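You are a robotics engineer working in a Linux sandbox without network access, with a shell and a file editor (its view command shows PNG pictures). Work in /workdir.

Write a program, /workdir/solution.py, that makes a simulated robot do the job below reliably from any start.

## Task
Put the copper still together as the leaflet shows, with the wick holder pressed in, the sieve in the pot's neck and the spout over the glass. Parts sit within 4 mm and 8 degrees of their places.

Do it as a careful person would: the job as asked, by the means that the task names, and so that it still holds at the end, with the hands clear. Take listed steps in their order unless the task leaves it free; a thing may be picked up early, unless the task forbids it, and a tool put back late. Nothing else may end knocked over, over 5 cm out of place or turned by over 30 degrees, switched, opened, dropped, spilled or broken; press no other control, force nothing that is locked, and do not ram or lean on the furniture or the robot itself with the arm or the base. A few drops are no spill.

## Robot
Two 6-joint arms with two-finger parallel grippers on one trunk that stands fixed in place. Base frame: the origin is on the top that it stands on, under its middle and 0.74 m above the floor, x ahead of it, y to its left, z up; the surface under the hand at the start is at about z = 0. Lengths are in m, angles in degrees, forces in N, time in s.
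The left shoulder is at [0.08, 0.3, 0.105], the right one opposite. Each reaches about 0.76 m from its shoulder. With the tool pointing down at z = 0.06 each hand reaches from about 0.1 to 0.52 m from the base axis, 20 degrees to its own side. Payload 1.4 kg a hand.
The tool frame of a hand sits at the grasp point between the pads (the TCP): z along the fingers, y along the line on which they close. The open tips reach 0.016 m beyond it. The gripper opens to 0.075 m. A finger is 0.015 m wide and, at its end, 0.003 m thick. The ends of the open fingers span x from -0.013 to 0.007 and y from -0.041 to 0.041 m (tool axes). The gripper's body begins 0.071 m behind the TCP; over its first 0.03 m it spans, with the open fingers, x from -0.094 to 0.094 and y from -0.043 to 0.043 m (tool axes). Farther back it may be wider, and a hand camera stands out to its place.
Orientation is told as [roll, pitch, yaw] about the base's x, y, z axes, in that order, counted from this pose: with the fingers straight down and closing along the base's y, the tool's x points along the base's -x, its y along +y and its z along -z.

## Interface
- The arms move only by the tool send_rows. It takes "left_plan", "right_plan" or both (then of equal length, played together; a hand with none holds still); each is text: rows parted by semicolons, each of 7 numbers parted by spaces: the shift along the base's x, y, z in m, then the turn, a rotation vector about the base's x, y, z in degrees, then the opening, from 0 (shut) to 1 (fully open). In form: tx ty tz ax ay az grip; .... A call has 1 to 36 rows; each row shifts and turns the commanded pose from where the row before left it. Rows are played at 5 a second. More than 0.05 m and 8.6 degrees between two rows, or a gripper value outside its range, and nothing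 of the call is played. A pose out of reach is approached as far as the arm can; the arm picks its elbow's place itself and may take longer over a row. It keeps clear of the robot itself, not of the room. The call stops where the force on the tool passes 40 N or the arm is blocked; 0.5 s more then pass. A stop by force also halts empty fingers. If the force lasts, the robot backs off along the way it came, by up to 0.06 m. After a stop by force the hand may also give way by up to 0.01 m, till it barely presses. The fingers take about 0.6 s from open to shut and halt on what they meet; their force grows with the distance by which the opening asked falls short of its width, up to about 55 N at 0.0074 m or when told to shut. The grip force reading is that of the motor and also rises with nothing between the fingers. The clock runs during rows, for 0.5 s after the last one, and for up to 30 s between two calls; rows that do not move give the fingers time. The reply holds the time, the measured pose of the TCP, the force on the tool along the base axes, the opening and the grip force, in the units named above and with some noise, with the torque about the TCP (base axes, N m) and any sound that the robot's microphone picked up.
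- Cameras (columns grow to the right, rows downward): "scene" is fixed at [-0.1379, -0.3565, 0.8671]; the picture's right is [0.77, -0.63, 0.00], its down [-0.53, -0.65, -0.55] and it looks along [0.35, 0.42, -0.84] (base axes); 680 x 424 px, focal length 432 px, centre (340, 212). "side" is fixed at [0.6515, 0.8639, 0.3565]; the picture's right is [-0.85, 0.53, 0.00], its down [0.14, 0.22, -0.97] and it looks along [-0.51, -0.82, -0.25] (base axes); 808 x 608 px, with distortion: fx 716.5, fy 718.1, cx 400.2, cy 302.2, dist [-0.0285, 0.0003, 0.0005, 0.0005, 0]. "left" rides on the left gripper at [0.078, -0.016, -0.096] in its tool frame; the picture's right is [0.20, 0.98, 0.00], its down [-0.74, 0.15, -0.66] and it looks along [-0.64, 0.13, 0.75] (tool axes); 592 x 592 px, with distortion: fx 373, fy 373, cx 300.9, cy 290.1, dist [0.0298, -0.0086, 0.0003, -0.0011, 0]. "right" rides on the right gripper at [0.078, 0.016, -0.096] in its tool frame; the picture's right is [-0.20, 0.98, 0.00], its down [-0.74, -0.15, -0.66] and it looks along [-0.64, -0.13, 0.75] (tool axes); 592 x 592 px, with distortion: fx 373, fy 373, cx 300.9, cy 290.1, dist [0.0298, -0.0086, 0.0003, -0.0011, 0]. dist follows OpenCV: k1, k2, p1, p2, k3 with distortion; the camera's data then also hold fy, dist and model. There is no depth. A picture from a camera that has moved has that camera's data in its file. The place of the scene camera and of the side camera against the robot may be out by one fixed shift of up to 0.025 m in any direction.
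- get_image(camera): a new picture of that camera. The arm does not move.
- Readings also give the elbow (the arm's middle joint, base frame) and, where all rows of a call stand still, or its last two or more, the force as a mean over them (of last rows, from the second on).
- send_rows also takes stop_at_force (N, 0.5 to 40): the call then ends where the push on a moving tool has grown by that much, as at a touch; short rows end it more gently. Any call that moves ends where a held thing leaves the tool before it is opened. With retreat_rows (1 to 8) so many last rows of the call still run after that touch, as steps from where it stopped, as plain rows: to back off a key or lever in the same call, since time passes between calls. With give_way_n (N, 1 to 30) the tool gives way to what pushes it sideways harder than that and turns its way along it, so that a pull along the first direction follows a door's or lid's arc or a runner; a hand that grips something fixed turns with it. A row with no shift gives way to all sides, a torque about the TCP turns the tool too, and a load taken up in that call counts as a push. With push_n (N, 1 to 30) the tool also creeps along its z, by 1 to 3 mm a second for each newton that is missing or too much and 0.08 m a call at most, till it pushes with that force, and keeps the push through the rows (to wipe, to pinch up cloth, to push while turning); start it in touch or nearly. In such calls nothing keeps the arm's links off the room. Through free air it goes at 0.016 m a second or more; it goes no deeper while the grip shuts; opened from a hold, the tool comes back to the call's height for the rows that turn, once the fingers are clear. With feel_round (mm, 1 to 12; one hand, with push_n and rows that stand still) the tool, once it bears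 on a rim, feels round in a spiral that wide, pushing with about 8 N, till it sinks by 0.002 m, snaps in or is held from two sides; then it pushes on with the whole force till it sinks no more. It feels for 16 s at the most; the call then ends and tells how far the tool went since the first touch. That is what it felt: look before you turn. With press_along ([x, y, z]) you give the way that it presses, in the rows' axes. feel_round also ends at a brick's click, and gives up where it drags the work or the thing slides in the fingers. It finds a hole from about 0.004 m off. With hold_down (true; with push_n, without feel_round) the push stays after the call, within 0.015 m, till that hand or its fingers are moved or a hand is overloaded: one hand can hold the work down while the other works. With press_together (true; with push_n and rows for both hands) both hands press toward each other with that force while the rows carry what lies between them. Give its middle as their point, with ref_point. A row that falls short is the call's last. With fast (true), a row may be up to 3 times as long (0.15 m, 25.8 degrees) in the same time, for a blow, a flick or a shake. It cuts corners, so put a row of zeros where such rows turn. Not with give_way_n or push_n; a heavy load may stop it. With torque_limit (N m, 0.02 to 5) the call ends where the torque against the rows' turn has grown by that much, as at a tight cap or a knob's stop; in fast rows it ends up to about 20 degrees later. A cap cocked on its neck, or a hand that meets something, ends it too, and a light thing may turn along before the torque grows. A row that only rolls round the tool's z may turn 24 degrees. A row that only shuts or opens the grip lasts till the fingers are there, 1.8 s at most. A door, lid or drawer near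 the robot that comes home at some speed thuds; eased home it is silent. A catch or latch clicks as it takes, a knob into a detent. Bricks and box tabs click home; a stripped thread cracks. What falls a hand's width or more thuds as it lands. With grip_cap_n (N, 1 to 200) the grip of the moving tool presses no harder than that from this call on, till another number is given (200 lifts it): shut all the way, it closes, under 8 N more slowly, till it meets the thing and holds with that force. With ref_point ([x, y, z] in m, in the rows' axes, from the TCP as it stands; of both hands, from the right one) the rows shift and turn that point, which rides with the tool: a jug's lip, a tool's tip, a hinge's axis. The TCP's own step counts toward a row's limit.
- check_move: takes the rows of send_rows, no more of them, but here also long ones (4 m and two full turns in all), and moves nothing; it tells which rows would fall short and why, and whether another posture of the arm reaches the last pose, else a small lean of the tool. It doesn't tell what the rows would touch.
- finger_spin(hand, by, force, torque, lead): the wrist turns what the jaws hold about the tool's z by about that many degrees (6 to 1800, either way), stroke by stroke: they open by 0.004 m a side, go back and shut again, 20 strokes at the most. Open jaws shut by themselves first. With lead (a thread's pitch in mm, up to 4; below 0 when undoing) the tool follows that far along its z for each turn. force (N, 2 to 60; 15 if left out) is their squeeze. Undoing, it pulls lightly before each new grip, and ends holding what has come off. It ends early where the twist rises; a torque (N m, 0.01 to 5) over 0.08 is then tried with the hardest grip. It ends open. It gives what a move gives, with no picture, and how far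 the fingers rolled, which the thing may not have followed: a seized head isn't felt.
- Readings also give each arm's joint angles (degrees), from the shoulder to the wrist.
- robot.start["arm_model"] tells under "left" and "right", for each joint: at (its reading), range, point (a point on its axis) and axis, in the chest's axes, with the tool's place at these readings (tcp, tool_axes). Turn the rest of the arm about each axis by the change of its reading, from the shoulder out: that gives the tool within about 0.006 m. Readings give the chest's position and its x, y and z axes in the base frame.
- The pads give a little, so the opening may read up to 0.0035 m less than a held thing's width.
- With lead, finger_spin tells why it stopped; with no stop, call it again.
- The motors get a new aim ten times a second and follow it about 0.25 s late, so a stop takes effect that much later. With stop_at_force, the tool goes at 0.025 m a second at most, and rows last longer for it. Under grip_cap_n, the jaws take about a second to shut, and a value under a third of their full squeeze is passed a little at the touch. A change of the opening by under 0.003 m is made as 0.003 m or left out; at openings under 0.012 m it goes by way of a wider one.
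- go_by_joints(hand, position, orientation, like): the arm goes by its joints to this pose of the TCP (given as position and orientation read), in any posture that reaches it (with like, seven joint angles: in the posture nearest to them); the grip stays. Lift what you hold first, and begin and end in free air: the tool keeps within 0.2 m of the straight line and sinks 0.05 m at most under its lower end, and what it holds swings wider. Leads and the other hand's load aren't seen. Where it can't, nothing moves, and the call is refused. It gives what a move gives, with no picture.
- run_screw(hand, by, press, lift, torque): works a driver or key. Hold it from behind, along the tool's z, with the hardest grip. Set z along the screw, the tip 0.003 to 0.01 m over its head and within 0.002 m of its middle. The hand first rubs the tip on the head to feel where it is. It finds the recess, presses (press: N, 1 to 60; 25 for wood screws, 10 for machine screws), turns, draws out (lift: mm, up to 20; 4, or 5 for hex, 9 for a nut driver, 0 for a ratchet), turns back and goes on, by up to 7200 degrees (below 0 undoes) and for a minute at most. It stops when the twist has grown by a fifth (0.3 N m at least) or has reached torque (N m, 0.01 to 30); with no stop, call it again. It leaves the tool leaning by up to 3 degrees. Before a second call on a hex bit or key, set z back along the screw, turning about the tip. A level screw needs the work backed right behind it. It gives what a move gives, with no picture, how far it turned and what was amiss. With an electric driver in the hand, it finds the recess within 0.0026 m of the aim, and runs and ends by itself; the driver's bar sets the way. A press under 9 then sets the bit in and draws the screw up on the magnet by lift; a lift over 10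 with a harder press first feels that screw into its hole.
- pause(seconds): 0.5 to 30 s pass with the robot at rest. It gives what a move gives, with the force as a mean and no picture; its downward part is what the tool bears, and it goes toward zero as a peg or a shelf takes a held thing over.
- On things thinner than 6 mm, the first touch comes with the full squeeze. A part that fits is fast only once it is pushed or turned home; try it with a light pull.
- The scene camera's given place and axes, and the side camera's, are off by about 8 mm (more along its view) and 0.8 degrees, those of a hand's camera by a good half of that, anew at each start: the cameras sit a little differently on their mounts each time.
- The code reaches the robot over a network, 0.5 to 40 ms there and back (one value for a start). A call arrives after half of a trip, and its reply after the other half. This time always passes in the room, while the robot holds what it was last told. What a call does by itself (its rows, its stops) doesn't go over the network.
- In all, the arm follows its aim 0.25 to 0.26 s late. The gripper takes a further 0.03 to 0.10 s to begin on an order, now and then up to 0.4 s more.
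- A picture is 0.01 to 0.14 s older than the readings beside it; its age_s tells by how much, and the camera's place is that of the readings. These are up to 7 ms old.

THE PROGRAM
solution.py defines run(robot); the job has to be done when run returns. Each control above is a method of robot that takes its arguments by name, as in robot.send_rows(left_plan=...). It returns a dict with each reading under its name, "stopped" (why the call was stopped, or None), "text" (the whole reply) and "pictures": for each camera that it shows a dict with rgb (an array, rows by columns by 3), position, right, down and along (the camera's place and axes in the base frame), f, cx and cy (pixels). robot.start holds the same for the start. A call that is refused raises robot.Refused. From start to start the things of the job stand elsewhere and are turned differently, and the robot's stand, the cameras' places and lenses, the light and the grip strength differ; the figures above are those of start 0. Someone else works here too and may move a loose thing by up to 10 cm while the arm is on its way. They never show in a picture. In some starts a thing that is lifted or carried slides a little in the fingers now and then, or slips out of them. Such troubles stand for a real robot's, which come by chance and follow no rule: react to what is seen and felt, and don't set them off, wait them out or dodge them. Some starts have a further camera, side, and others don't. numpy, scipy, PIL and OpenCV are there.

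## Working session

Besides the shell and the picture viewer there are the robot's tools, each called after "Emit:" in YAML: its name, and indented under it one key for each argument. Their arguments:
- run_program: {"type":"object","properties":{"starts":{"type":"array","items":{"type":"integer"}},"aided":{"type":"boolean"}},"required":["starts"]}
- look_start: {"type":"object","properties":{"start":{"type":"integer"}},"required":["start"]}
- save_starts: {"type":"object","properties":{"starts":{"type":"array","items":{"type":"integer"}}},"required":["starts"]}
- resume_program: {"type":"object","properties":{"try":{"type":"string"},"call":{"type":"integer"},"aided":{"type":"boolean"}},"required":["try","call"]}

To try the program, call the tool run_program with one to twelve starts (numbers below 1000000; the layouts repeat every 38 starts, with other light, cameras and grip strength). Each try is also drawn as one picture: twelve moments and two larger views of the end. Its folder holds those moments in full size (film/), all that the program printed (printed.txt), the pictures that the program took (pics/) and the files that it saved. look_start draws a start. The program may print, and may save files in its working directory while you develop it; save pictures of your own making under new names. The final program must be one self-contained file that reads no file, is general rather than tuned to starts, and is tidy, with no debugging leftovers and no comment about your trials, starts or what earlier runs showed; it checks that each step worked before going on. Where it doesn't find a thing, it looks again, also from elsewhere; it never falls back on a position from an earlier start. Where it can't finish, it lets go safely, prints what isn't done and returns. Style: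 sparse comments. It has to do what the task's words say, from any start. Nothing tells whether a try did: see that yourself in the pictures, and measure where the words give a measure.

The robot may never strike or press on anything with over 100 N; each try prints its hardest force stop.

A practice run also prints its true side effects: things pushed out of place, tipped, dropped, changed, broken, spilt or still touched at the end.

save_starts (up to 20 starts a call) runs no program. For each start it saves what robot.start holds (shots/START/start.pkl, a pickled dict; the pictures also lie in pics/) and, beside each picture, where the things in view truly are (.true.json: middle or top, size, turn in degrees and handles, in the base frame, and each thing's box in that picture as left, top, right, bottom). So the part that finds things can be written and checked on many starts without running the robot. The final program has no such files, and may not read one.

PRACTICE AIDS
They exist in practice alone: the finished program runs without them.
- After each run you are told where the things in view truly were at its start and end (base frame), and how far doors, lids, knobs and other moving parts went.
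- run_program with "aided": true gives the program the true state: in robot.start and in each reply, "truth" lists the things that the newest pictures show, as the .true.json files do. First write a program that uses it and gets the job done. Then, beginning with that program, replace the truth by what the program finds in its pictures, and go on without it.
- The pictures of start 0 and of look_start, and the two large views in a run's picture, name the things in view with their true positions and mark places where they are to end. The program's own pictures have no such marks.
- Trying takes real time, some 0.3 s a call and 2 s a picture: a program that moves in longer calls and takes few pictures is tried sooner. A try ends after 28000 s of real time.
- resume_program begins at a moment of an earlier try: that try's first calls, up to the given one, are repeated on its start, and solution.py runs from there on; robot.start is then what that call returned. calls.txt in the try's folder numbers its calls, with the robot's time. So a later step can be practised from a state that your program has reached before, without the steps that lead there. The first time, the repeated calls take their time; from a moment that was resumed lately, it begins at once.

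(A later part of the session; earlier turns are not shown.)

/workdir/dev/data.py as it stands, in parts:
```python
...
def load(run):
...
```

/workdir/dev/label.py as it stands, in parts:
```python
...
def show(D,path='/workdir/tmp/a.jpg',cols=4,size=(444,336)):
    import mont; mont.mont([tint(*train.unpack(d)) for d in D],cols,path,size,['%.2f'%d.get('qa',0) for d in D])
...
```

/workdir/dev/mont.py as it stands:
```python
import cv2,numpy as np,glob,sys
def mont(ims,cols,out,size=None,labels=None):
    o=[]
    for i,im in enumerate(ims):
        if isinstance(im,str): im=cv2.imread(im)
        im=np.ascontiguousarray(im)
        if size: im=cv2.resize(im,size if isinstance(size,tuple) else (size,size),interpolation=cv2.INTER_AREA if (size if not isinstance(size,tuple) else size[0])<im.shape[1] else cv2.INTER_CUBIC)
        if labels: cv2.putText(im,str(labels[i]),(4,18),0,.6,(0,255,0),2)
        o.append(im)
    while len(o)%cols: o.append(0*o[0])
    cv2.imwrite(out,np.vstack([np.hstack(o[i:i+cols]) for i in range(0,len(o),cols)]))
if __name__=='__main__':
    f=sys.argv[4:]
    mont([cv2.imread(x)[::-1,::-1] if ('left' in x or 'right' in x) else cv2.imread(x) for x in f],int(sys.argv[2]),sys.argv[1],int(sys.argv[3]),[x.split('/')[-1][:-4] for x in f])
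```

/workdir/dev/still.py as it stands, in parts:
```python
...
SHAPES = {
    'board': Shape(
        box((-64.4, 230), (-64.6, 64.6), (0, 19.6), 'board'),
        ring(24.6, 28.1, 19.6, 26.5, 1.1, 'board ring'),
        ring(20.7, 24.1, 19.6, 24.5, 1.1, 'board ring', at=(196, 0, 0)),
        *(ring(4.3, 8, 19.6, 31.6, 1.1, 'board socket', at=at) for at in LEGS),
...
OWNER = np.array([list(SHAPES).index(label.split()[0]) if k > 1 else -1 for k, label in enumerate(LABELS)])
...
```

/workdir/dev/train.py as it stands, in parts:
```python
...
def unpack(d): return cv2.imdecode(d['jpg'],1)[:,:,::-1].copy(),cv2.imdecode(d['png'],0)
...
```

```bash
cd /workdir; cat dev/label.py dev/truth.py dev/collect.py; cat build.py
```

```text
import os,sys; os.environ.setdefault('OPENBLAS_NUM_THREADS','1')
from truth import *
import still,pickle,glob,time,train
cv2.setNumThreads(1)
np.set_printoptions(precision=2,suppress=True,linewidth=200)
def shots(d):
    L=pickle.load(open(d+'/log.pkl','rb'))
    files=[f for f in sorted(glob.glob(d+'/pics/*.png'),key=lambda f:int(f.split('/')[-1].split('_')[0])) if not f.split('/')[-1].startswith('000_')]
    assert len(files)==len(L)
    for l,f in zip(L,files): l['pic']['rgb']=cv2.imread(f)[:,:,::-1].copy(); l['file']=f
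    return L
def setq(w,l):
    for h,a in w.arms.items(): w.move(a,l['q'][h],l['gap'][h])
def support(s,bodies,sig=1.2):
    out={}
    for o in s.outlines(bodies):
        T=s.frame(o.body); p,n=s.place(apply(T,o.points),o.along@T[:3,:3].T); m,c=s.to_edges(p,n,sig); out[o.body]=(float((c*np.exp(-.5*(m/.8)**2)).sum()),len(c))
    return out
def render(s,ignore=()):
    w=s.world; y,x=np.mgrid[:ROWS,:592]; rays=s.rays(np.c_[x.ravel(),y.ravel()]); t,k=w.cast(s.eye,rays); k=k.astype('u1')
    k[(k>1)&(s.eye[2]+np.where(k>1,t,0)*rays[:,2]<-.0005)]=0
    sub=(slice(1,None,4),)*2; r4=rays.reshape(ROWS,592,3)[sub].reshape(-1,3); t4=cv2.dilate(np.where(k>1,t,0).reshape(ROWS,592).astype('f'),np.ones((5,5),'u1'))[sub].ravel()
    hid=w.behind_robot(s.arm,s.eye,r4,t4).reshape(ROWS//4,148).repeat(4,0).repeat(4,1).ravel()
    k[hid&(k>1)]=255; k[(k==1)&(t>.17)&(norm(s.eye+np.minimum(t,1)[:,None]*rays-s.tool[:3,3])>.13)]=255
    for c,r in ignore:
        c=np.array(c)-s.eye; k[(c@c-(rays@c)**2<r*r)&(rays@c>0)&(t>norm(c)-r)]=255
    k=k.reshape(ROWS,592); hand=(k==1).astype('u1'); k[(cv2.morphologyEx(hand,cv2.MORPH_GRADIENT,np.ones((7,7),'u1'))>0)&(y>345)]=255
    return k
COL=np.random.default_rng(1).integers(40,255,(256,3)).astype('u1'); COL[0]=0; COL[255]=255
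def tint(rgb,l):
    im=rgb[:,:,::-1].copy(); e=(l!=np.roll(l,1,0))|(l!=np.roll(l,1,1)); m=l>1; im[m]=im[m]*.75+COL[l][m]*.25; im[e]=(0,255,0); return im[::-1,::-1]
def label(d):
    L=shots(d); w=World(); S=[]; tr={}
    for l in L[::-1]:
        for t in l['truth']:
            if t['name'] in NAMES: tr[NAMES[t['name']]]=t
    first=dict(tr); lying=[n for n,t in tr.items() if 3<t['tilt']<177]; now={}
    def follow(l,cur):
        for t in l['truth']:
            n=NAMES.get(t['name'])
            if n and n not in lying and (norm(np.subtract(t['centre'],cur[n]['centre']))>.0015): cur[n]=t; put(n,t)
    def put(n,t): w.put(n,from_truth(t),[.0004,.0004,1e-4,.001,.001,.01] if n!='pipe' else [.0004,.0004,.0005,.01,.01,.01])
    for n,T in poses_from(first.values()).items():
        if n in FIXTURES[:3]: w.put(n,T,[.0015,.0015,1e-4,.001,.001,.004])
        elif n not in lying: put(n,first[n])
    w.loosen('leaflet',[.002,.002,.002,.01,.01,.01])
    for l in L: setq(w,l); S.append(Sight(w,w.arms[l['hand']],l['pic']))
    def sweep(order,after=None):
        for i in order:
            l,s=L[i],S[i]; setq(w,l); follow(l,tr); s.aim(); l['m']=s.absorb([]); l['err']=s.arm.error
            if after: after(i)
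    every=list(range(len(L))); sweep(every)
    for h in SIDE: w.loosen(h,ARM_DOUBT*np.repeat([.15,1],[18,6]))
    sweep(every[::-1]); bad=[]; info={}
    for n in lying:
        t=first[n]; c=np.array(t['centre']); views=[]
        if max(norm(np.subtract(u['centre'],c)) for l in L for u in l['truth'] if u['name']==t['name'])>.003: bad.append(n); continue
        for l,s in zip(L,S):
            setq(w,l); s.arm.error=l['err']; s.aim()
            if s.inside(s.project(c[None]))[0] and unhidden(w,s.arm,s.eye,c[None])[0]: views.append((norm(c-s.eye),l,s))
        views=sorted(views,key=lambda v:v[0])[:4]; keep=w.state(); res=[]
        def trial(T,rounds):
            tot=0; w.poses[n]=T; doubt=np.zeros(len(w.cov)); doubt[w.slots[n]]=[.001,.001,.0007,.04,.04,.04]
            for _,l,s in views:
                setq(w,l); s.arm.error=l['err']; s.aim()
                if rounds: s.fit([n],rounds,np.diag(doubt**2))
                a,b=support(s,[n],1.2 if rounds else 2).get(n,(0,0)); tot+=a-.15*b
            return tot,w.poses[n]
        still.LABEL_TRUST=.3
        res=[trial(from_truth(t,lie,roll),[]) for lie in(0,90,180,270) for roll in(range(0,360,20) if n=='coil' else [0])]
        res=sorted([trial(T,[(6,2.5),(4,1.3)]) for _,T in sorted(res,key=lambda r:-r[0])[:5 if n=='coil' else 4]],key=lambda r:-r[0])
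        T=res[0][1]; info[n]=(round(res[0][0]),round(res[1][0]),round((np.arctan2(T[1,2],T[0,2])/DEG-t['yaw'])%360),round(tilt(T)/DEG),(1e3*(apply(T,SHAPES[n].centre*[0,0,1])-c)).round(1))
        w.restore(keep); w.put(n,T,[.001,.001,.0007,.05,.05,.05])
        if not views: bad.append(n); del w.poses[n]
    still.LABEL_TRUST=.3
    sweep(every); out=[]; qa=[]
    def emit(i):
        l,s=L[i],S[i]; sup=support(s,[n for n in w.poses if s.in_view(n)]); a,b=np.sum([v for k,v in sup.items()]+[(0,1)],0)
        ign=[(u['centre'],max(u['size'])*.7) for u in l['truth'] if NAMES.get(u['name']) in bad]
        qa.append(a/b if b>60 else .5); out.append(train.pack(s.rgb[:,:,::-1],render(s,ign),qa=qa[-1],sup=sup,file=l['file']))
        l['camera'],l['poses']=s.camera,dict(w.poses)
    sweep(every[::-1],emit)
    B=w.poses['board']; rel=lambda n:np.r_[(inv(B)@w.poses[n])[:2,3]*1e3].round(1)
    print(d[-7:],'qa %.2f %.2f'%(np.median(qa),min(qa)),info,bad,[k for k in PARTS if k not in first],rel('strip'),rel('rack'),flush=True)
    for l in L: l['pic'].pop('rgb')
    k=d.split('start')[-1]; pickle.dump(out,open(f'/workdir/data/s{k}.pkl','wb')); pickle.dump(L,open(f'/workdir/data/fit{k}.pkl','wb')); still.LABEL_TRUST=1
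    return out
def show(D,path='/workdir/tmp/a.jpg',cols=4,size=(444,336)):
    import mont; mont.mont([tint(*train.unpack(d)) for d in D],cols,path,size,['%.2f'%d.get('qa',0) for d in D])
if __name__=='__main__':
    for k in sys.argv[1:]: label(glob.glob(f'/workdir/runs/01[0-3]_start{k}')[0])
"""Development only: a world made from the truth."""
from still import *
NAMES={'spirit burner':'burner','iron trivet':'trivet','copper pot':'pot','herb sieve':'sieve','copper column':'column','copper onion dome':'dome','small glass':'glass','copper cooling pail':'pail','copper coil':'coil','swan neck pipe':'pipe','round thermometer':'thermometer','wick holder':'wick','leaflet':'leaflet'}
def from_truth(t,lie=0,roll=0):
    n=NAMES[t['name']]; R=spin(2,t['yaw']*DEG)
    if t['tilt']>3: R=spin(2,(t['yaw']+lie)*DEG)@spin(1,t['tilt']*DEG)@spin(2,roll*DEG)
    mid=np.array([{'pail':.013,'pipe':.065}.get(n,0),0,t['size'][2]/2])
    return pose(R[:3,:3],np.array(t['centre'])-R[:3,:3]@mid)
def poses_from(truth):
    P={NAMES[t['name']]:from_truth(t) for t in truth if t['name'] in NAMES}
    c=np.array([t for t in truth if 'swan' in t['name']][0]['centre'])*[1,1,0]
    for k,d in(('board',(-.14,.36,0)),('rack',(0,.065,0)),('strip',(-.1955,-.02,0))): P[k]=shift(c+d)@spin(2,-np.pi/2)
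    return P
class Fake:
    """A robot that does exactly what it is told."""
    class Refused(Exception): pass
    def __init__(s):
        s.T={h:pose(DOWN,[.398,.295*SIDE[h],.118]) for h in SIDE}; s.g=dict.fromkeys(SIDE,1.); s.t=0; s.calls=0; s.start=s.reply()
    def reply(s):
        r={'stopped':None,'text':'','t':s.t}
        for h in SIDE:
            r[h+'_position']=s.T[h][:3,3]; r[h+'_orientation']=Rotation.from_matrix(s.T[h][:3,:3]@DOWN).as_euler('xyz',degrees=True); r[h+'_finger_gap']=s.g[h]*FULL
        return r
    def send_rows(s,**kw):
        s.calls+=1
        for h in SIDE:
            for row in kw.get(h+'_plan','').split(';'):
                if not row: continue
                v=np.array(row.split(),float); assert norm(v[:3])<=.05 and norm(v[3:6])<=8.6,v
                s.T[h]=nudge(s.T[h],v[:6]*[1,1,1,DEG,DEG,DEG]); s.g[h]=v[6]; s.t+=.2
        return s.reply()
from truth import *
import pickle,time
def survey_cells():
    g=np.mgrid[-.14:.67:.04,-.78:.79:.04].reshape(2,-1).T
    g=g[np.minimum(norm(g-foot('left')[:2]),norm(g-foot('right')[:2]))<.6]
    return np.c_[g,np.full(len(g),.02)]
def collect(robot,seed,pic,truth,n_survey=14):
    w=World(); d=Driver(robot,w); d.rng=rng=np.random.default_rng(seed)
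    for a in w.arms.values(): d.glide(a,[DEG*np.array([0,15,70,70,0,0]),REST])
    cells=survey_cells(); need=np.ones(len(cells))
    for k in range(n_survey):
        opts=[(*choose_view(w,a,cells,need,.36,rng,.02),a) for a in w.arms.values()]
        v,q,a=max(opts,key=lambda o:o[0])
        try: d.go(a,q,FULL if rng.random()<.7 else rng.uniform(0,FULL))
        except Trouble as e: print(e); continue
        truth=pic(d,a,'survey') or truth; C=a.tool()@a.lens()
        need*=1-.9*quality(C,cells,.36)*unhidden(w,a,C[:3,3],cells)
    w.floor=.035; names=PARTS*2+['board','board','board','wick','thermometer','coil']
    w.poses=poses_from(truth)
    order=sorted(range(len(names)),key=lambda i:(i//12,(-1)**(i//12)*(w.centre(names[i])[1] if names[i] in w.poses else 0)))
    for i in order:
        n=names[i]
        w.poses=poses_from(truth)
        if n not in w.poses: continue
        c=w.centre(n); p=c[None]+rng.normal(0,.04 if n in FIXTURES else .005,(1,3))*[1,1,0]; p[0,2]=max(p[0,2],.03)
        a=w.arms['left' if c[1]+rng.normal(0,.1)>0 else 'right']; o=w.other(a)
        for tries in range(4):
            keep=w.poses.pop(n); now=a.q; a.q=a.q+rng.normal(0,.7,6)+[0,0,0,(1.5 if i<12 else 0),0,0]
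            v,q=choose_view(w,a,p,np.ones(1),rng.uniform(.12,.2)+.03*tries,rng,.03); w.poses[n]=keep; a.q=now
            if q is None or w.clearance(a,q[None],FULL)[0]<.025: 
                if tries==1:
                    try: d.go(o,REST+[.3*SIDE[o.hand],-.2,0,0,0,0])
                    except Trouble as e: print(e)
                continue
            try: d.go(a,q,rng.choice([FULL,rng.uniform(0,FULL),rng.uniform(0,.05)]))
            except Trouble as e: print(e); continue
            truth=pic(d,a,n) or truth; break
    return need
if __name__=='__main__':
    L=pickle.load(open('layouts.pkl','rb'))
    for s in (0,2,35):
        r=Fake(); t=time.time(); log=[]
        need=collect(r,s,lambda d,a,tag:log.append((tag,a.hand[0],(a.tool()@a.lens())[:3,3].round(2))),list(L[s].values()))
        print(s,len(log),r.calls,r.t,time.time()-t,(need>.5).mean())
        if s==0: print(*log,sep='\n')
        cells=survey_cells(); im=np.full((21,40),' ')
        for c,v in zip(cells,need): im[20-int(round((c[0]+.14)/.04)),39-int(round((c[1]+.78)/.04))]='.' if v<.3 else '+' if v<.7 else '#'
        print('\n'.join(''.join(r) for r in im))
"""Concatenates src/*.py into one file."""
import glob,re,sys,os
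def source(upto=None):
    out=[]
    for f in sorted(glob.glob('/workdir/src/[a-z]_*.py')):
        if upto and os.path.basename(f)[0]>upto: break
        out.append(re.sub(r'^from [a-z]_\w+ import \*\n+','',open(f).read()).rstrip('\n'))
    return '\n\n\n'.join(out)+'\n'
if __name__=='__main__':
    open(sys.argv[1] if len(sys.argv)>1 else '/workdir/dev/still.py','w').write(source())
```

```bash
cd /workdir; cat dev/train.py; cat tmp/train1.log; ls runs; ls runs/010_start39 | head; ls runs/010_start39/pics | head -5
```

```text
import os,sys; os.environ.setdefault('OPENBLAS_NUM_THREADS','1')
import numpy as np,cv2,pickle,time,glob
from scipy.linalg.blas import sgemm
cv2.setNumThreads(1)
from still import LABELS,OWNER,SHAPES
NC=len(LABELS); F=np.float32
WID=[16,32,40,48,48]; HEAD=24
def shapes():
    S=[(9*12,WID[0])]
    for l,b in zip(range(1,5),(1,2,1,1)):
        S+=[(4*WID[l-1],WID[l])]+[(9*WID[l],WID[l])]*b
    for l in (3,2,1): S+=[(WID[l+1],WID[l]),(9*WID[l],WID[l])]
    return S+[(WID[1],4*HEAD),(9*WID[0],HEAD),(HEAD,NC)]
def init(rng):
    W=[]
    for i,(a,b) in enumerate(shapes()):
        w=np.zeros((a+1,b),F); w[:-1]=rng.normal(0,1,(a,b))*np.sqrt((0.6 if a%9==0 and i else 1.3)/a); W.append(w)
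    W[-1][:-1]*=.3; W[-1][-1,2:]=-3
    return W
def acc(c,a,b): sgemm(1.,b.T,a.T,1.,c.T,overwrite_c=True)
class V:
    def __init__(s,x): s.x=x; s.g=None
    def add(s,g): s.g=g if s.g is None else s.g+g
class Tape:
    def __init__(s,W): s.W=W; s.G=[None]*len(W); s.i=0; s.t=[]
    def conv(s,v,relu=False,need=True):
        i=s.i; s.i+=1; W=s.W[i]; n,h,w,c=v.x.shape; co=W.shape[1]
        if len(W)==c+1:
            X=v.x.reshape(-1,c); y=X@W[:-1]; y+=W[-1]
            if relu: np.maximum(y,0,out=y)
            o=V(y.reshape(n,h,w,co))
            def back():
                g=o.g.reshape(-1,co)
                if relu: g=g*(y>0)
                s.G[i]=np.r_[X.T@g,np.ones((1,len(g)),F)@g]; v.add((g@W[:-1].T).reshape(v.x.shape))
        else:
            R=w+1; M=n*(h+1)*R; P=np.zeros((M+2*R+2,c),F); P[R+1:R+1+M].reshape(n,h+1,R,c)[:,:h,:w]=v.x
            offs=[a*R+b for a in range(3) for b in range(3)]; Y=np.empty((M,co),F); Y[:]=W[-1]; B=2048
            for m in range(0,M,B):
                e=min(M,m+B)
                for k,f in enumerate(offs): acc(Y[m:e],P[m+f:e+f],W[k*c:(k+1)*c])
            y=Y.reshape(n,h+1,R,co)[:,:h,:w]; y=np.maximum(y,0) if relu else y.copy(); o=V(y)
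            def back():
                Q=np.zeros((M+2*R+2,co),F); g=Q[R+1:R+1+M]; g.reshape(n,h+1,R,co)[:,:h,:w]=o.g*(y>0) if relu else o.g
                G=np.zeros_like(W); G[-1]=np.ones(M,F)@g; D=np.zeros((M,c),F) if need else None
                WT=[np.ascontiguousarray(W[k*c:(k+1)*c].T) for k in range(9)]
                for m in range(0,M,B):
                    e=min(M,m+B)
                    for k,f in enumerate(offs):
                        sgemm(1.,g[m:e].T,P[m+f:e+f].T,1.,G[k*c:(k+1)*c].T,trans_b=True,overwrite_c=True)
                        if need: acc(D[m:e],Q[m+2*R+2-f:e+2*R+2-f],WT[k])
                s.G[i]=G
                if need: v.add(D.reshape(n,h+1,R,c)[:,:h,:w])
        s.t.append(back); return o
    def op(s,v,f,b):
        o=V(f(v.x)); s.t.append(lambda:v.add(b(o.g))); return o
    def plus(s,a,b,relu=False):
        y=a.x+b.x
        if relu: np.maximum(y,0,out=y)
        o=V(y)
        def back():
            g=o.g*(y>0) if relu else o.g; a.add(g); b.add(g)
        s.t.append(back); return o
def fold(x): n,h,w,c=x.shape; return x.reshape(n,h//2,2,w//2,2*c).swapaxes(2,3).reshape(n,h//2,w//2,4*c)
def unfold(x): n,h,w,c=x.shape; return x.reshape(n,h,w,2,c//2).swapaxes(2,3).reshape(n,2*h,2*w,c//4)
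def halve(g): g=g[:,::2]+g[:,1::2]; return g[:,:,::2]+g[:,:,1::2]
def net(t,x):
    sk=[t.conv(V(fold(x)),True,False)]
    for b in (1,2,1,1):
        v=t.conv(t.op(sk[-1],fold,unfold),True)
        for _ in range(b): v=t.plus(v,t.conv(v,True))
        sk.append(v)
    for s in sk[3:0:-1]:
        v=t.plus(t.op(t.conv(v),lambda x:x.repeat(2,1).repeat(2,2),halve),s,True); v=t.plus(v,t.conv(v,True))
    a=t.op(t.conv(v),unfold,fold)
    return t.plus(a,t.conv(sk[0]),True)
CW=np.r_[.5,.5,[{'leaflet':.4,'board':.6,'strip':.7,'rack':.8,'pot':1,'pail':1,'pail inside':1}.get(l,3 if l.split()[0] in('wick','thermometer','sieve') or l in('pail spout','pipe end','pipe well','coil stem','trivet leg') else 1.5) for l in LABELS[2:]],np.zeros(256-NC)].astype(F)
def grads(W,x,lab,rng):
    t=Tape(W); v=net(t,x); n,h,w,c=v.x.shape
    L=fold(lab[...,None]).reshape(-1,4); edge=np.stack([cv2.morphologyEx(l[::2,::2],cv2.MORPH_GRADIENT,np.ones((3,3),'u1'))>0 for l in lab]).ravel()
    cw=CW[L]; wt=cw.max(1)*(cw.min(1)>0)*(1+2*edge); keep=np.where(edge,1,np.where(L[:,0]>1,.4,.15)).astype(F)
    i=np.flatnonzero((rng.random(len(L),F)<keep)&(wt>0)); wt=(wt[i]/keep[i]/len(L)).astype(F); L=L[i]
    X=v.x.reshape(-1,c)[i]; z=W[-1][:-1].T@X.T+W[-1][-1][:,None]; z-=z.max(0); p=np.exp(np.maximum(z,-30)); s=p.sum(0); p/=s; a=np.arange(len(i))
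    loss=float(wt@(np.log(s)-z[L.T,a].mean(0)))
    for k in range(4): p[L[:,k],a]-=.25
    p*=wt; t.G[-1]=np.r_[X.T@p.T,p.sum(1)[None]]; g=np.zeros((n*h*w,c),F); g[i]=p.T@W[-1][:-1].T; v.g=g.reshape(v.x.shape)
    for b in t.t[::-1]: b()
    return loss,t.G
def ortho(g):
    X=g/(np.linalg.norm(g)+1e-12); T=X.shape[0]>X.shape[1]; X=X.T if T else X
    for _ in range(5): A=X@X.T; X=3.4445*X+(-4.775*A+2.0315*A@A)@X
    return X.T if T else X
def pack(bgr,lab,**more):
    spots={}
    for k in np.unique(lab):
        if 1<k<255:
            y,x=np.nonzero(lab==k)
            if len(y)>12: j=np.random.randint(0,len(y),6); spots.setdefault(int(OWNER[k]),[]).append(np.c_[x[j],y[j]])
    return dict(jpg=cv2.imencode('.jpg',bgr,[cv2.IMWRITE_JPEG_QUALITY,94,cv2.IMWRITE_JPEG_SAMPLING_FACTOR,cv2.IMWRITE_JPEG_SAMPLING_FACTOR_444])[1],png=cv2.imencode('.png',lab)[1],
                spots={k:np.concatenate(v).astype('i2') for k,v in spots.items()},area={k:int((OWNER[np.minimum(lab,NC-1)]==k)[lab<255].sum()) for k in spots},**more)
def unpack(d): return cv2.imdecode(d['jpg'],1)[:,:,::-1].copy(),cv2.imdecode(d['png'],0)
class Feed:
    def __init__(s,D,rng,size=192):
        s.D,s.rng,s.size=D,rng,size; s.by={}
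        for i,d in enumerate(D):
            for k in d['spots']: s.by.setdefault(k,[]).append((i,min(d['area'][k],4000)**.5*d.get('w',1)))
        s.by={k:(np.array([a for a,b in v]),np.cumsum([b for a,b in v])) for k,v in s.by.items()}
        s.keys=[k for k in s.by for _ in range({0:3,1:1,2:1,3:1}.get(k,2))]; s.noise=rng.normal(0,1,(size*3,size*3,3)).astype(F); s.cut=[]; s.pool=[]
    def warp(s,im,lab,c,jit):
        r=s.rng; n=s.size; a=r.uniform(-180,180) if r.random()<.3 else r.normal(0,20); sc=np.exp(r.normal(.03,.2))
        A=cv2.getRotationMatrix2D((0,0),a,sc)[:,:2]@(np.diag([r.choice([-1,1]),1])+r.normal(0,.03,(2,2))); M=np.c_[A,n/2+r.uniform(-jit,jit,2)*n-A@c]
        return cv2.warpAffine(im,M,(n,n),flags=cv2.INTER_LINEAR,borderMode=cv2.BORDER_REPLICATE if r.random()<.5 else cv2.BORDER_CONSTANT),cv2.warpAffine(lab,M,(n,n),flags=cv2.INTER_NEAREST,borderValue=255)
    def refill(s):
        r=s.rng; k=s.keys[r.integers(len(s.keys))]; ids,cum=s.by[k]; d=s.D[ids[np.searchsorted(cum,r.random()*cum[-1])]]; im,lab=unpack(d)
        x,l=s.warp(im,lab,d['spots'][k][r.integers(len(d['spots'][k]))],.3); s.pool.append((x,l))
        if k>3 and d['area'][k]>400:
            m=(OWNER[np.minimum(l,NC-1)]==k)&(l<255)
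            if m.sum()>300 and list(SHAPES)[k]!='glass': s.cut=s.cut[-40:]+[(x.copy(),l.copy(),m)]
        if r.random()<.45: s.pool.append(s.warp(im,lab,r.uniform(70,[520,380]),0))
        else:
            k=list(d['spots'])[r.integers(len(d['spots']))]; s.pool.append(s.warp(im,lab,d['spots'][k][r.integers(len(d['spots'][k]))],.35))
    def one(s):
        r=s.rng; n=s.size
        while len(s.pool)<24: s.refill()
        x,l=s.pool.pop(r.integers(len(s.pool))); x=x.astype(F)
        if s.cut and r.random()<.25:
            y,ly,m=s.cut[r.integers(len(s.cut))]; m=m&(l!=1)&(l!=255); a=cv2.blur(m.astype(F),(2,2) if 0 else (3,3))[...,None]; a=np.clip(a*1.5-.25,0,1); x+=a*(y-x); l=np.where(m,ly,l)
        if r.random()<.35: x=cv2.GaussianBlur(x,(0,0),r.uniform(.4,1.2))
        elif r.random()<.2: x=x+(x-cv2.GaussianBlur(x,(0,0),1))*r.uniform(0,1)
        sat=np.exp(r.normal(0,.1)); A=(np.eye(3)*sat+(1-sat)/3)*np.exp(r.normal(0,.04,(3,1))+r.normal(0,.16))*np.exp(c:=r.normal(0,.08))
        x=cv2.transform(x,np.c_[A,np.full(3,100*(1-np.exp(c)))]); i,j=r.integers(0,2*n,2); x+=s.noise[i:i+n,j:j+n]*F(abs(r.normal(0,2.5)))
        return np.clip(x,0,255)*F(1/64)-2,l
    def batch(s,n):
        b=[s.one() for _ in range(n)]; return np.stack([a for a,_ in b]),np.stack([a for _,a in b])
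if __name__=='__main__':
    out,minutes,lr=sys.argv[1],float(sys.argv[2]),float(sys.argv[3]); start=sys.argv[4]
    D=[d for g in sys.argv[5:] for f in sorted(glob.glob(g)) for d in pickle.load(open(f,'rb'))]
    rng=np.random.default_rng(); W=init(rng) if start=='-' else pickle.load(open(start,'rb')); print(len(D),'pictures',sum(w.size for w in W),'weights',flush=True)
    feed=Feed(D,rng); M=[0*w for w in W]; S=[0*w for w in W]; t0=time.process_time(); it=0; run=[]; E=[w.copy() for w in W]
    while (u:=(time.process_time()-t0)/60/minutes)<1:
        it+=1; G=None
        for _ in range(4):
            loss,g=grads(W,*feed.batch(3),rng); run.append(loss); G=g if G is None else [a+b for a,b in zip(G,g)]
        gn=np.sqrt(sum((g*g).sum() for g in G)); ref=gn if it==1 else .98*ref+.02*min(gn,2*ref); G=[g*F(min(1,1.5*ref/gn)) for g in G]
        a=F(lr*min(1,it/60)*min(1,(1-u)/.7+.01))
        for i,(w,g,m,s) in enumerate(zip(W,G,M,S)):
            m*=.93; m+=.07*g; s*=.99; s+=.01*g*g; ad=m/(np.sqrt(s/(1-.99**it))+1e-12)
            if i<len(W)-1: w[:-1]*=1-a*.03; w[:-1]-=a*ortho(.93*m[:-1]+.07*g[:-1])*F(max(1,w.shape[1]/w.shape[0])**.5); w[-1]-=.3*a*ad[-1]
            else: w-=.4*a*ad
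            E[i]+=.02*(w-E[i])
        if it%500==0: print(it,'%.2f'%u,'%.4f'%np.mean(run),flush=True); run=[]; pickle.dump(E,open(out,'wb'))
    pickle.dump(E,open(out,'wb')); print('done',it)
166 pictures 163466 weights
500 0.14 1.7441
1000 0.28 1.1267
1500 0.41 0.9957
2000 0.54 0.8666
2500 0.67 0.7758
3000 0.81 0.7004
3500 0.94 0.6219
done 3711
002_start1
004_start0
005_start0
006_start0
007_start12
008_start0
008_start12
009_start12
010_start39
010_start41
011_start38
011_start40
011_start42
011_start43
011_start44
011_start45
011_start46
011_start47
011_start48
011_start49
011_start50
011_start51
012_start52
012_start53
012_start54
012_start55
012_start56
012_start57
012_start58
012_start59
012_start60
012_start61
012_start62
012_start63
013_start64
013_start65
013_start66
013_start67
013_start68
013_start69
013_start70
013_start71
013_start72
013_start73
013_start74
013_start75
calls.txt
film
film.png
log.pkl
pics
printed.txt
solution.py
000_left.json
000_left.png
000_right.json
000_right.png
000_scene.json
```

```bash
cd /workdir; cp data/w1.pkl data/w.pkl; python3 build.py; cd dev; time python3 label.py 39 2>&1 | tail -20
```

```text
start39 qa 0.46 0.22 {'coil': (866, 806, 270, 91, array([-0.6,  0.7, -0.2])), 'wick': (56, -13, 180, 89, array([ 0.9, -0. ,  0.1]))} [] [] [380.4 -55.6] [296.1 140.2]
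real	0m49.634s
user	0m48.549s
sys	0m0.906s
```

```bash
cd /workdir/dev; python3 -c "
from label import *
D=pickle.load(open('/workdir/data/s39.pkl','rb')); print(len(D)); show(D[::3][:12],size=(520,394))"
```

```text
42
```

View /workdir/tmp/a.jpg

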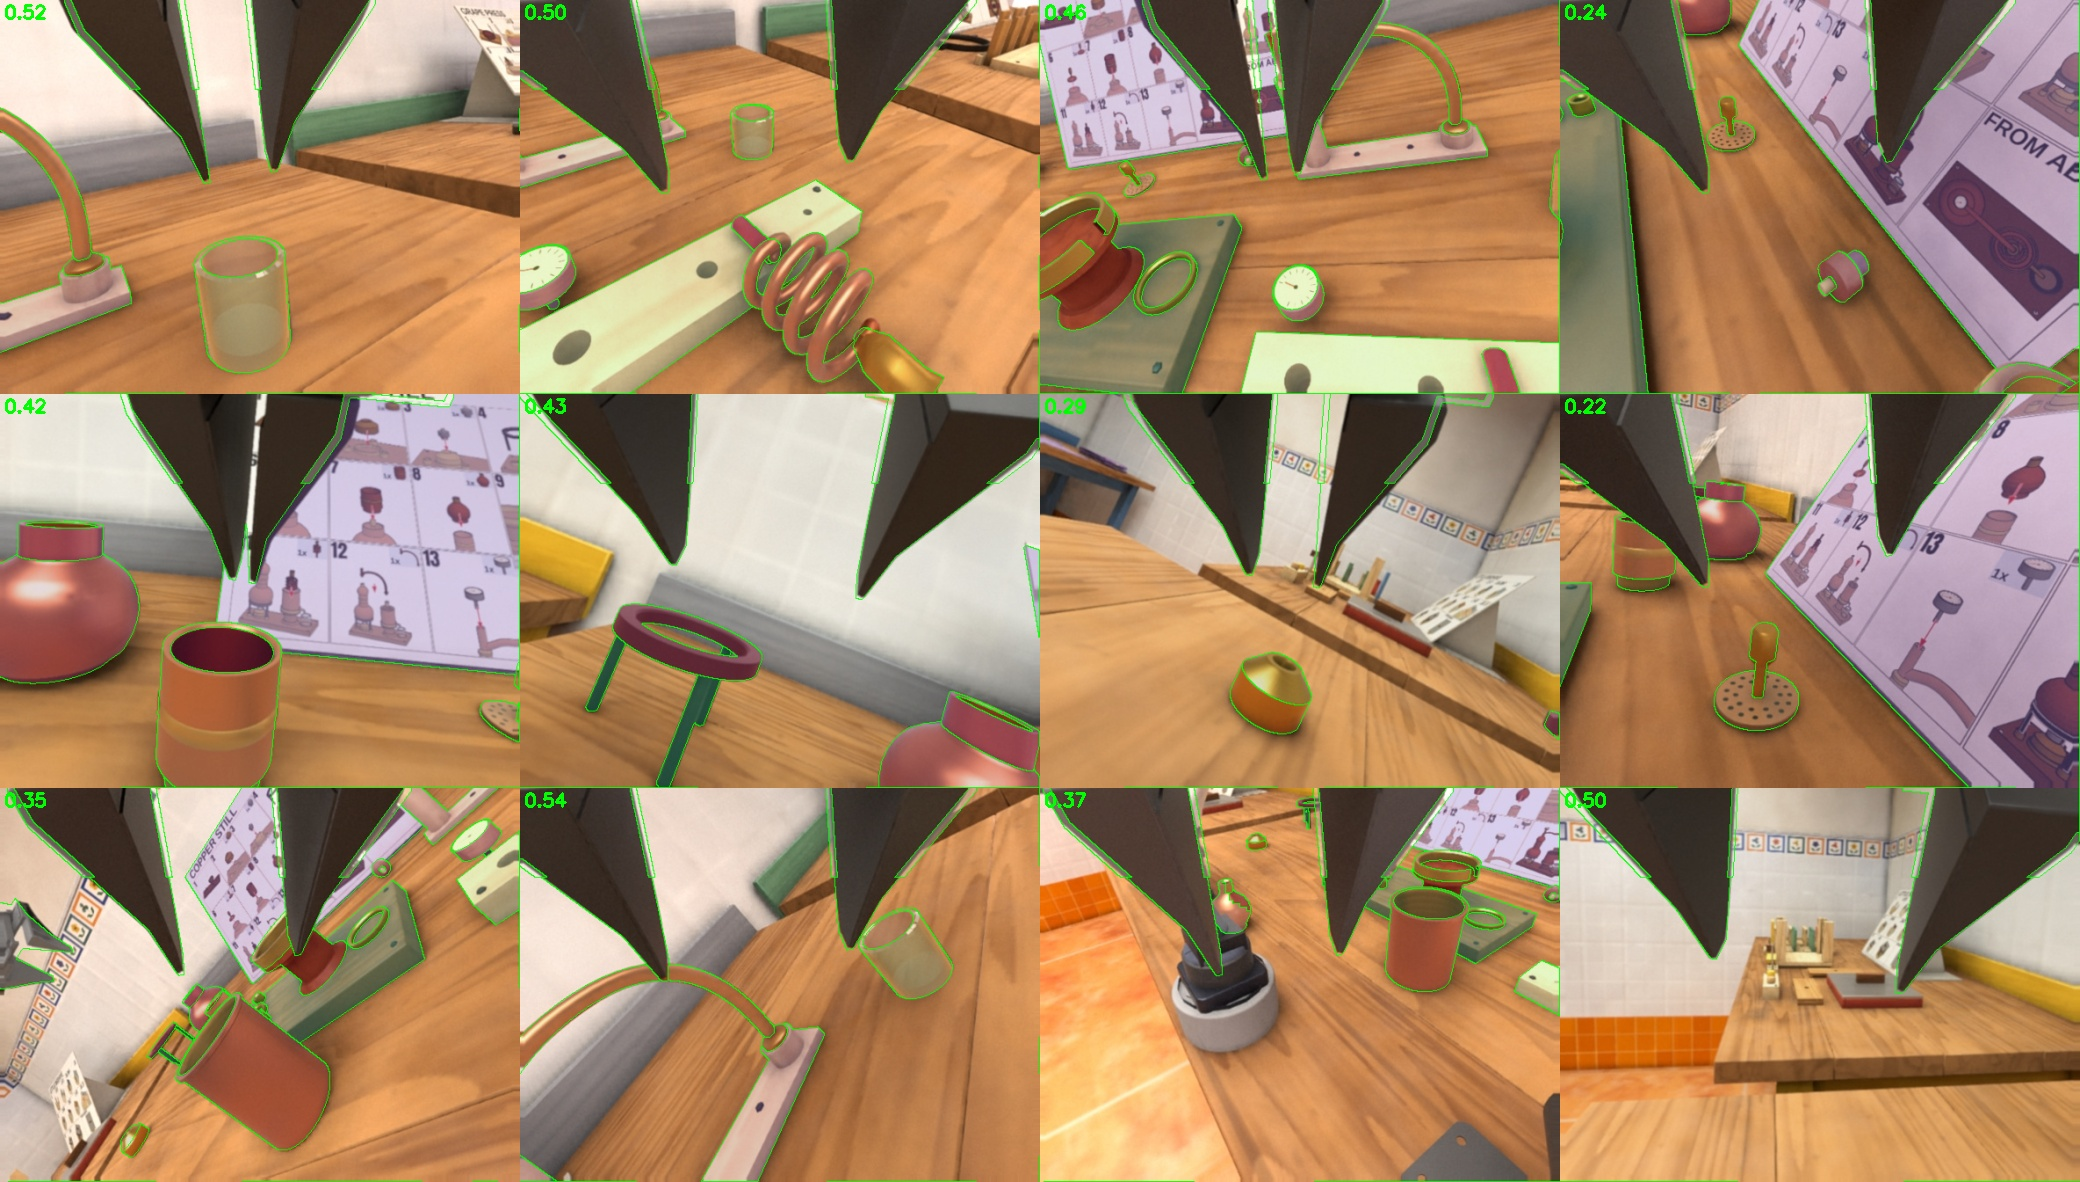

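```bash
cd /workdir/dev; cp still.py /workdir/tmp/still_v1.py; (python3 label.py 38 $(seq 40 56) > ../tmp/lab1.log 2>&1 &) ; (python3 label.py $(seq 57 75) > ../tmp/lab2.log 2>&1 &); sleep 570; cat ../tmp/lab1.log ../tmp/lab2.log
```

```text
start38 qa 0.43 0.31 {'coil': (737, 713, 270, 90, array([0.3, 0.3, 0.2])), 'wick': (75, -1, 181, 89, array([-0.5, -1.4, -0.3]))} [] [] [380.8 -55.2] [295.6 140.1]
start40 qa 0.42 0.23 {'coil': (645, 606, 270, 90, array([-0.1, -0.3, -0.3])), 'wick': (59, -18, 181, 89, array([ 0.3, -2.3, -0.5]))} [] [] [380.3 -55.1] [295.6 140.4]
start41 qa 0.42 0.14 {'coil': (735, 696, 270, 91, array([-0.9,  0. , -0.2])), 'wick': (54, 1, 181, 88, array([ 0.7, -0.8,  0.2]))} [] [] [380.3 -55.2] [296.  139.9]
start42 qa 0.35 0.02 {'coil': (774, 771, 270, 90, array([ 0.2, -0. , -0.1])), 'wick': (30, -29, 180, 89, array([-0.2,  1.8, -0.3]))} [] [] [380.4 -55.6] [295.5 139.9]
start43 qa 0.39 0.21 {'coil': (722, 704, 270, 90, array([-0.7, -0.2, -0.7])), 'wick': (48, 25, 180, 90, array([-1.7, -1.1, -0.4]))} [] [] [380.8 -54.9] [295.6 140. ]
start44 qa 0.41 0.21 {'coil': (275, 266, 270, 90, array([-0.1, -0.2,  0. ])), 'wick': (56, -30, 179, 90, array([-0.9, -1.2, -0.8]))} [] [] [380.4 -55.4] [295.7 140.4]
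start45 qa 0.32 0.05 {'coil': (574, 540, 270, 89, array([-0.7,  0.1,  1.3])), 'wick': (24, -9, 181, 88, array([ 0.3, -1.3,  0.7]))} [] [] [380.1 -55.5] [295.  140.7]
start46 qa 0.40 0.28 {'coil': (607, 581, 270, 90, array([ 0.1,  0. , -0. ])), 'wick': (72, 12, 180, 89, array([ 1.5,  0.5, -0.6]))} [] [] [380.1 -55.3] [295.5 140.2]
start47 qa 0.41 0.12 {'coil': (722, 655, 270, 90, array([ 0.1, -0. ,  0.1])), 'wick': (36, -6, 180, 89, array([-0.9, -0.6, -0.4]))} [] [] [380.5 -54.6] [295.4 140.4]
start48 qa 0.40 0.26 {'coil': (601, 582, 270, 91, array([-0.2, -0.4, -0.8])), 'wick': (38, 12, 180, 89, array([-1.8,  0.9, -0.5]))} [] [] [380.3 -55.4] [295.7 140.4]
start57 qa 0.32 0.08 {'coil': (686, 638, 271, 90, array([ 0.2, -0.8,  0.3])), 'wick': (-10, -48, 180, 89, array([ 0.4, -0. ,  0.1]))} [] [] [380.  -55.6] [295.6 140.2]
start58 qa 0.36 0.21 {'coil': (492, 471, 90, 90, array([-0.2, -0.6,  0.1])), 'wick': (55, 22, 89, 92, array([-0.3, -0.8, -1.1]))} [] [] [380.1 -55.3] [295.4 139.8]
start59 qa 0.34 0.21 {'coil': (682, 621, 270, 89, array([0.5, 0.8, 1.3])), 'wick': (27, -15, 180, 89, array([ 0.2, -1.8,  0. ]))} [] [] [380.  -55.3] [295.6 140. ]
start60 qa 0.41 0.15 {'coil': (779, 776, 270, 90, array([0.4, 0.1, 0.2])), 'wick': (29, -3, 180, 91, array([-0.1,  1.5, -0.8]))} [] [] [380.3 -55.1] [295.4 140. ]
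start61 qa 0.42 0.18 {'coil': (529, 498, 270, 90, array([ 0.2, -0.7,  0.1])), 'wick': (73, -16, 270, 89, array([1.1, 0.1, 0.1]))} [] [] [380.4 -55.7] [295.6 140.1]
start62 qa 0.39 0.04 {'coil': (670, 666, 270, 90, array([ 0. , -0.5,  0. ])), 'thermometer': (-59, -62, 89, 57, array([-0. ,  0.5, -0.4])), 'wick': (42, -5, 180, 89, array([ 0.4, -0.4,  0.3]))} [] [] [380.1 -55.7] [295.6 139.6]
start63 qa 0.40 0.16 {'coil': (740, 726, 269, 89, array([-0.2,  0.5,  1.3])), 'wick': (42, 30, 181, 90, array([-0.3, -1.2,  0.1]))} [] [] [380.4 -55.1] [295.8 140.4]
start64 qa 0.37 0.10 {'coil': (372, 371, 270, 90, array([-0.1,  0.6,  0. ])), 'thermometer': (-64, -74, 0, 58, array([ 0.2, -0.2, -0.3])), 'wick': (53, 21, 180, 93, array([-0.6, -0.3, -1.3]))} [] [] [380.2 -55.6] [295.5 139.9]
start65 qa 0.40 0.19 {'coil': (350, 340, 270, 90, array([ 0.3, -0.2, -0.1])), 'wick': (67, -16, 179, 87, array([-0.1, -0.5,  0.5]))} [] [] [380.3 -55.5] [296.1 140.3]
start66 qa 0.43 0.09 {'coil': (631, 625, 269, 90, array([-0.1,  0.2, -0.1])), 'wick': (31, 0, 181, 89, array([-0.7, -1.6,  0.3]))} [] [] [380.1 -55.5] [295.5 139.7]
```

```bash
cd /workdir/dev; while pgrep -f label.py >/dev/null; do sleep 5; done; tail -n +11 ../tmp/lab1.log | cut -c1-260; tail -n +11 ../tmp/lab2.log | cut -c1-260; du -sh ../data
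```

```text
start49 qa 0.39 0.10 {'coil': (734, 695, 90, 90, array([-0.7, -0.1, -0.1])), 'wick': (34, -24, 181, 89, array([-0.4, -0.7,  0.2]))} [] [] [380.3 -54.9] [295.7 140.4]
start50 qa 0.46 0.30 {'coil': (739, 728, 270, 90, array([-0.3, -0.3, -0.1])), 'thermometer': (105, -33, 270, 91, array([ 0.2, -0.3, -0.3])), 'wick': (48, 17, 180, 90, array([-1.5,  1.2, -0.4]))} [] [] [380.5 -55.7] [296.  139.9]
start51 qa 0.20 0.01 {'coil': (369, 313, 270, 90, array([ 0. , -1. ,  0.2])), 'wick': (15, 1, 180, 90, array([ 0.6, -0.6, -0.2]))} [] [] [380.5 -54.8] [296.  140.5]
start52 qa 0.40 0.10 {'coil': (738, 723, 270, 90, array([ 0.6, -0.4, -0.3])), 'wick': (19, -38, 179, 90, array([-0.1, -0.3,  0.1]))} [] [] [380.3 -55. ] [295.4 140.2]
start53 qa 0.42 0.21 {'coil': (763, 706, 90, 90, array([0.5, 0. , 0.4])), 'wick': (31, -23, 179, 89, array([1.1, 0.1, 0.3]))} [] [] [380.6 -55.6] [295.9 140. ]
start54 qa 0.37 0.03 {'coil': (398, 353, 270, 91, array([ 0.6, -0.3, -0.5])), 'wick': (72, 27, 179, 91, array([ 1.5, -1.1, -0.9]))} [] [] [380.5 -55.2] [295.4 140.2]
start55 qa 0.38 0.12 {'coil': (487, 469, 270, 90, array([-0.4,  0.1, -0.3])), 'wick': (0, -25, 180, 90, array([-0.1, -0.6, -0.1]))} [] [] [380.2 -55.5] [295.6 140.1]
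start56 qa 0.40 0.19 {'coil': (614, 594, 270, 90, array([-0.7, -0. ,  0.7])), 'wick': (12, -7, 184, 48, array([-0.4, -0.5, -0.5]))} [] [] [381.  -55.4] [295.6 140.5]
start67 qa 0.41 0.24 {'coil': (761, 747, 270, 90, array([-0.2, -0.1, -0.1])), 'wick': (85, 13, 180, 89, array([ 1.7,  0.8, -0.2]))} [] [] [380.3 -55.1] [295.5 140.2]
start68 qa 0.39 0.16 {'coil': (841, 762, 270, 90, array([-0.5,  0.5, -0.1])), 'wick': (80, 1, 180, 90, array([-1. , -0.3, -0.2]))} [] [] [380.2 -55.3] [295.8 140. ]
start69 qa 0.39 0.20 {'coil': (612, 606, 270, 90, array([-0.4,  0.1, -0.2])), 'wick': (77, -36, 179, 90, array([-0.2,  1. , -0.6]))} [] [] [380.1 -55. ] [295.2 140.3]
start70 qa 0.40 0.25 {'coil': (673, 665, 270, 90, array([-0.9, -0.2, -0. ])), 'wick': (24, 11, 180, 90, array([-1.4, -0.5, -0.2]))} [] [] [380.3 -55.3] [295.7 140.1]
start71 qa 0.39 0.02 {'coil': (787, 762, 271, 91, array([1. , 0.4, 0.2])), 'wick': (41, -31, 179, 89, array([0.7, 0.4, 0.3]))} [] [] [380.2 -54.9] [295.3 140.1]
start72 qa 0.34 0.08 {'coil': (534, 534, 270, 90, array([ 0.8, -0.2, -0.7])), 'wick': (44, -16, 271, 90, array([ 0.1, -0.9, -0.1]))} [] [] [379.9 -55.2] [294.7 140.5]
start73 qa 0.43 0.26 {'coil': (709, 695, 270, 90, array([ 0.2, -0.4,  0.1])), 'wick': (71, -16, 180, 89, array([-0.8, -0.4,  0.4]))} [] [] [380.5 -54.9] [295.4 140.6]
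start74 qa 0.39 0.06 {'coil': (798, 794, 270, 90, array([-0.7,  0.3,  0. ])), 'wick': (39, 12, 181, 89, array([ 0.9, -0.2,  0.6]))} [] [] [380.2 -55.3] [295.6 140.2]
start75 qa 0.41 0.28 {'coil': (585, 582, 269, 90, array([-0. , -0.8, -0.4])), 'wick': (40, -7, 180, 89, array([-0.3,  0.7, -0.2]))} [] [] [380.3 -55.5] [295.7 140.1]
144M	../data
```

```bash
cd /workdir/dev; cat > q1.py <<'E'
from label import *
import mont
ims=[];tags=[]
def crops(k,n,m=3):
    D=pickle.load(open(f'/workdir/data/s{k}.pkl','rb')); j=list(SHAPES).index(n)
    for d in sorted(D,key=lambda d:-d['area'].get(j,0))[:m]:
        rgb,l=train.unpack(d); y,x=np.nonzero((OWNER[np.minimum(l,41)]==j)&(l<255)); c=((x.min()+x.max())//2,(y.min()+y.max())//2); r=int(max(np.ptp(x),np.ptp(y))*.7)+6
        M=np.array([[1,0,r-c[0]],[0,1,r-c[1]]],float)*130/r; M[:,2]+=(130/r-1)/2
        a=cv2.warpAffine(rgb,M,(260,260),flags=cv2.INTER_CUBIC); b=cv2.warpAffine(l,M,(260,260),flags=cv2.INTER_NEAREST)
        im=a[:,:,::-1].copy(); e=(b!=np.roll(b,1,0))|(b!=np.roll(b,1,1)); im[e]=(0,255,0); ims.append(im[::-1,::-1]); tags.append(f'{k} {n}')
if __name__=='__main__':
    for a in sys.argv[1:]:
        k,n,m=a.split(','); crops(k,n,int(m))
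    mont.mont(ims,7,'/workdir/tmp/a.jpg',(260,260),tags)
E
python3 q1.py 62,thermometer,3 64,thermometer,3 50,thermometer,1 40,wick,3 46,wick,2 57,wick,2 56,wick,3 67,wick,2 45,thermometer,2 51,wick,2 51,pot,2 51,sieve,1 51,dome,2
```

```text
(no output)
```

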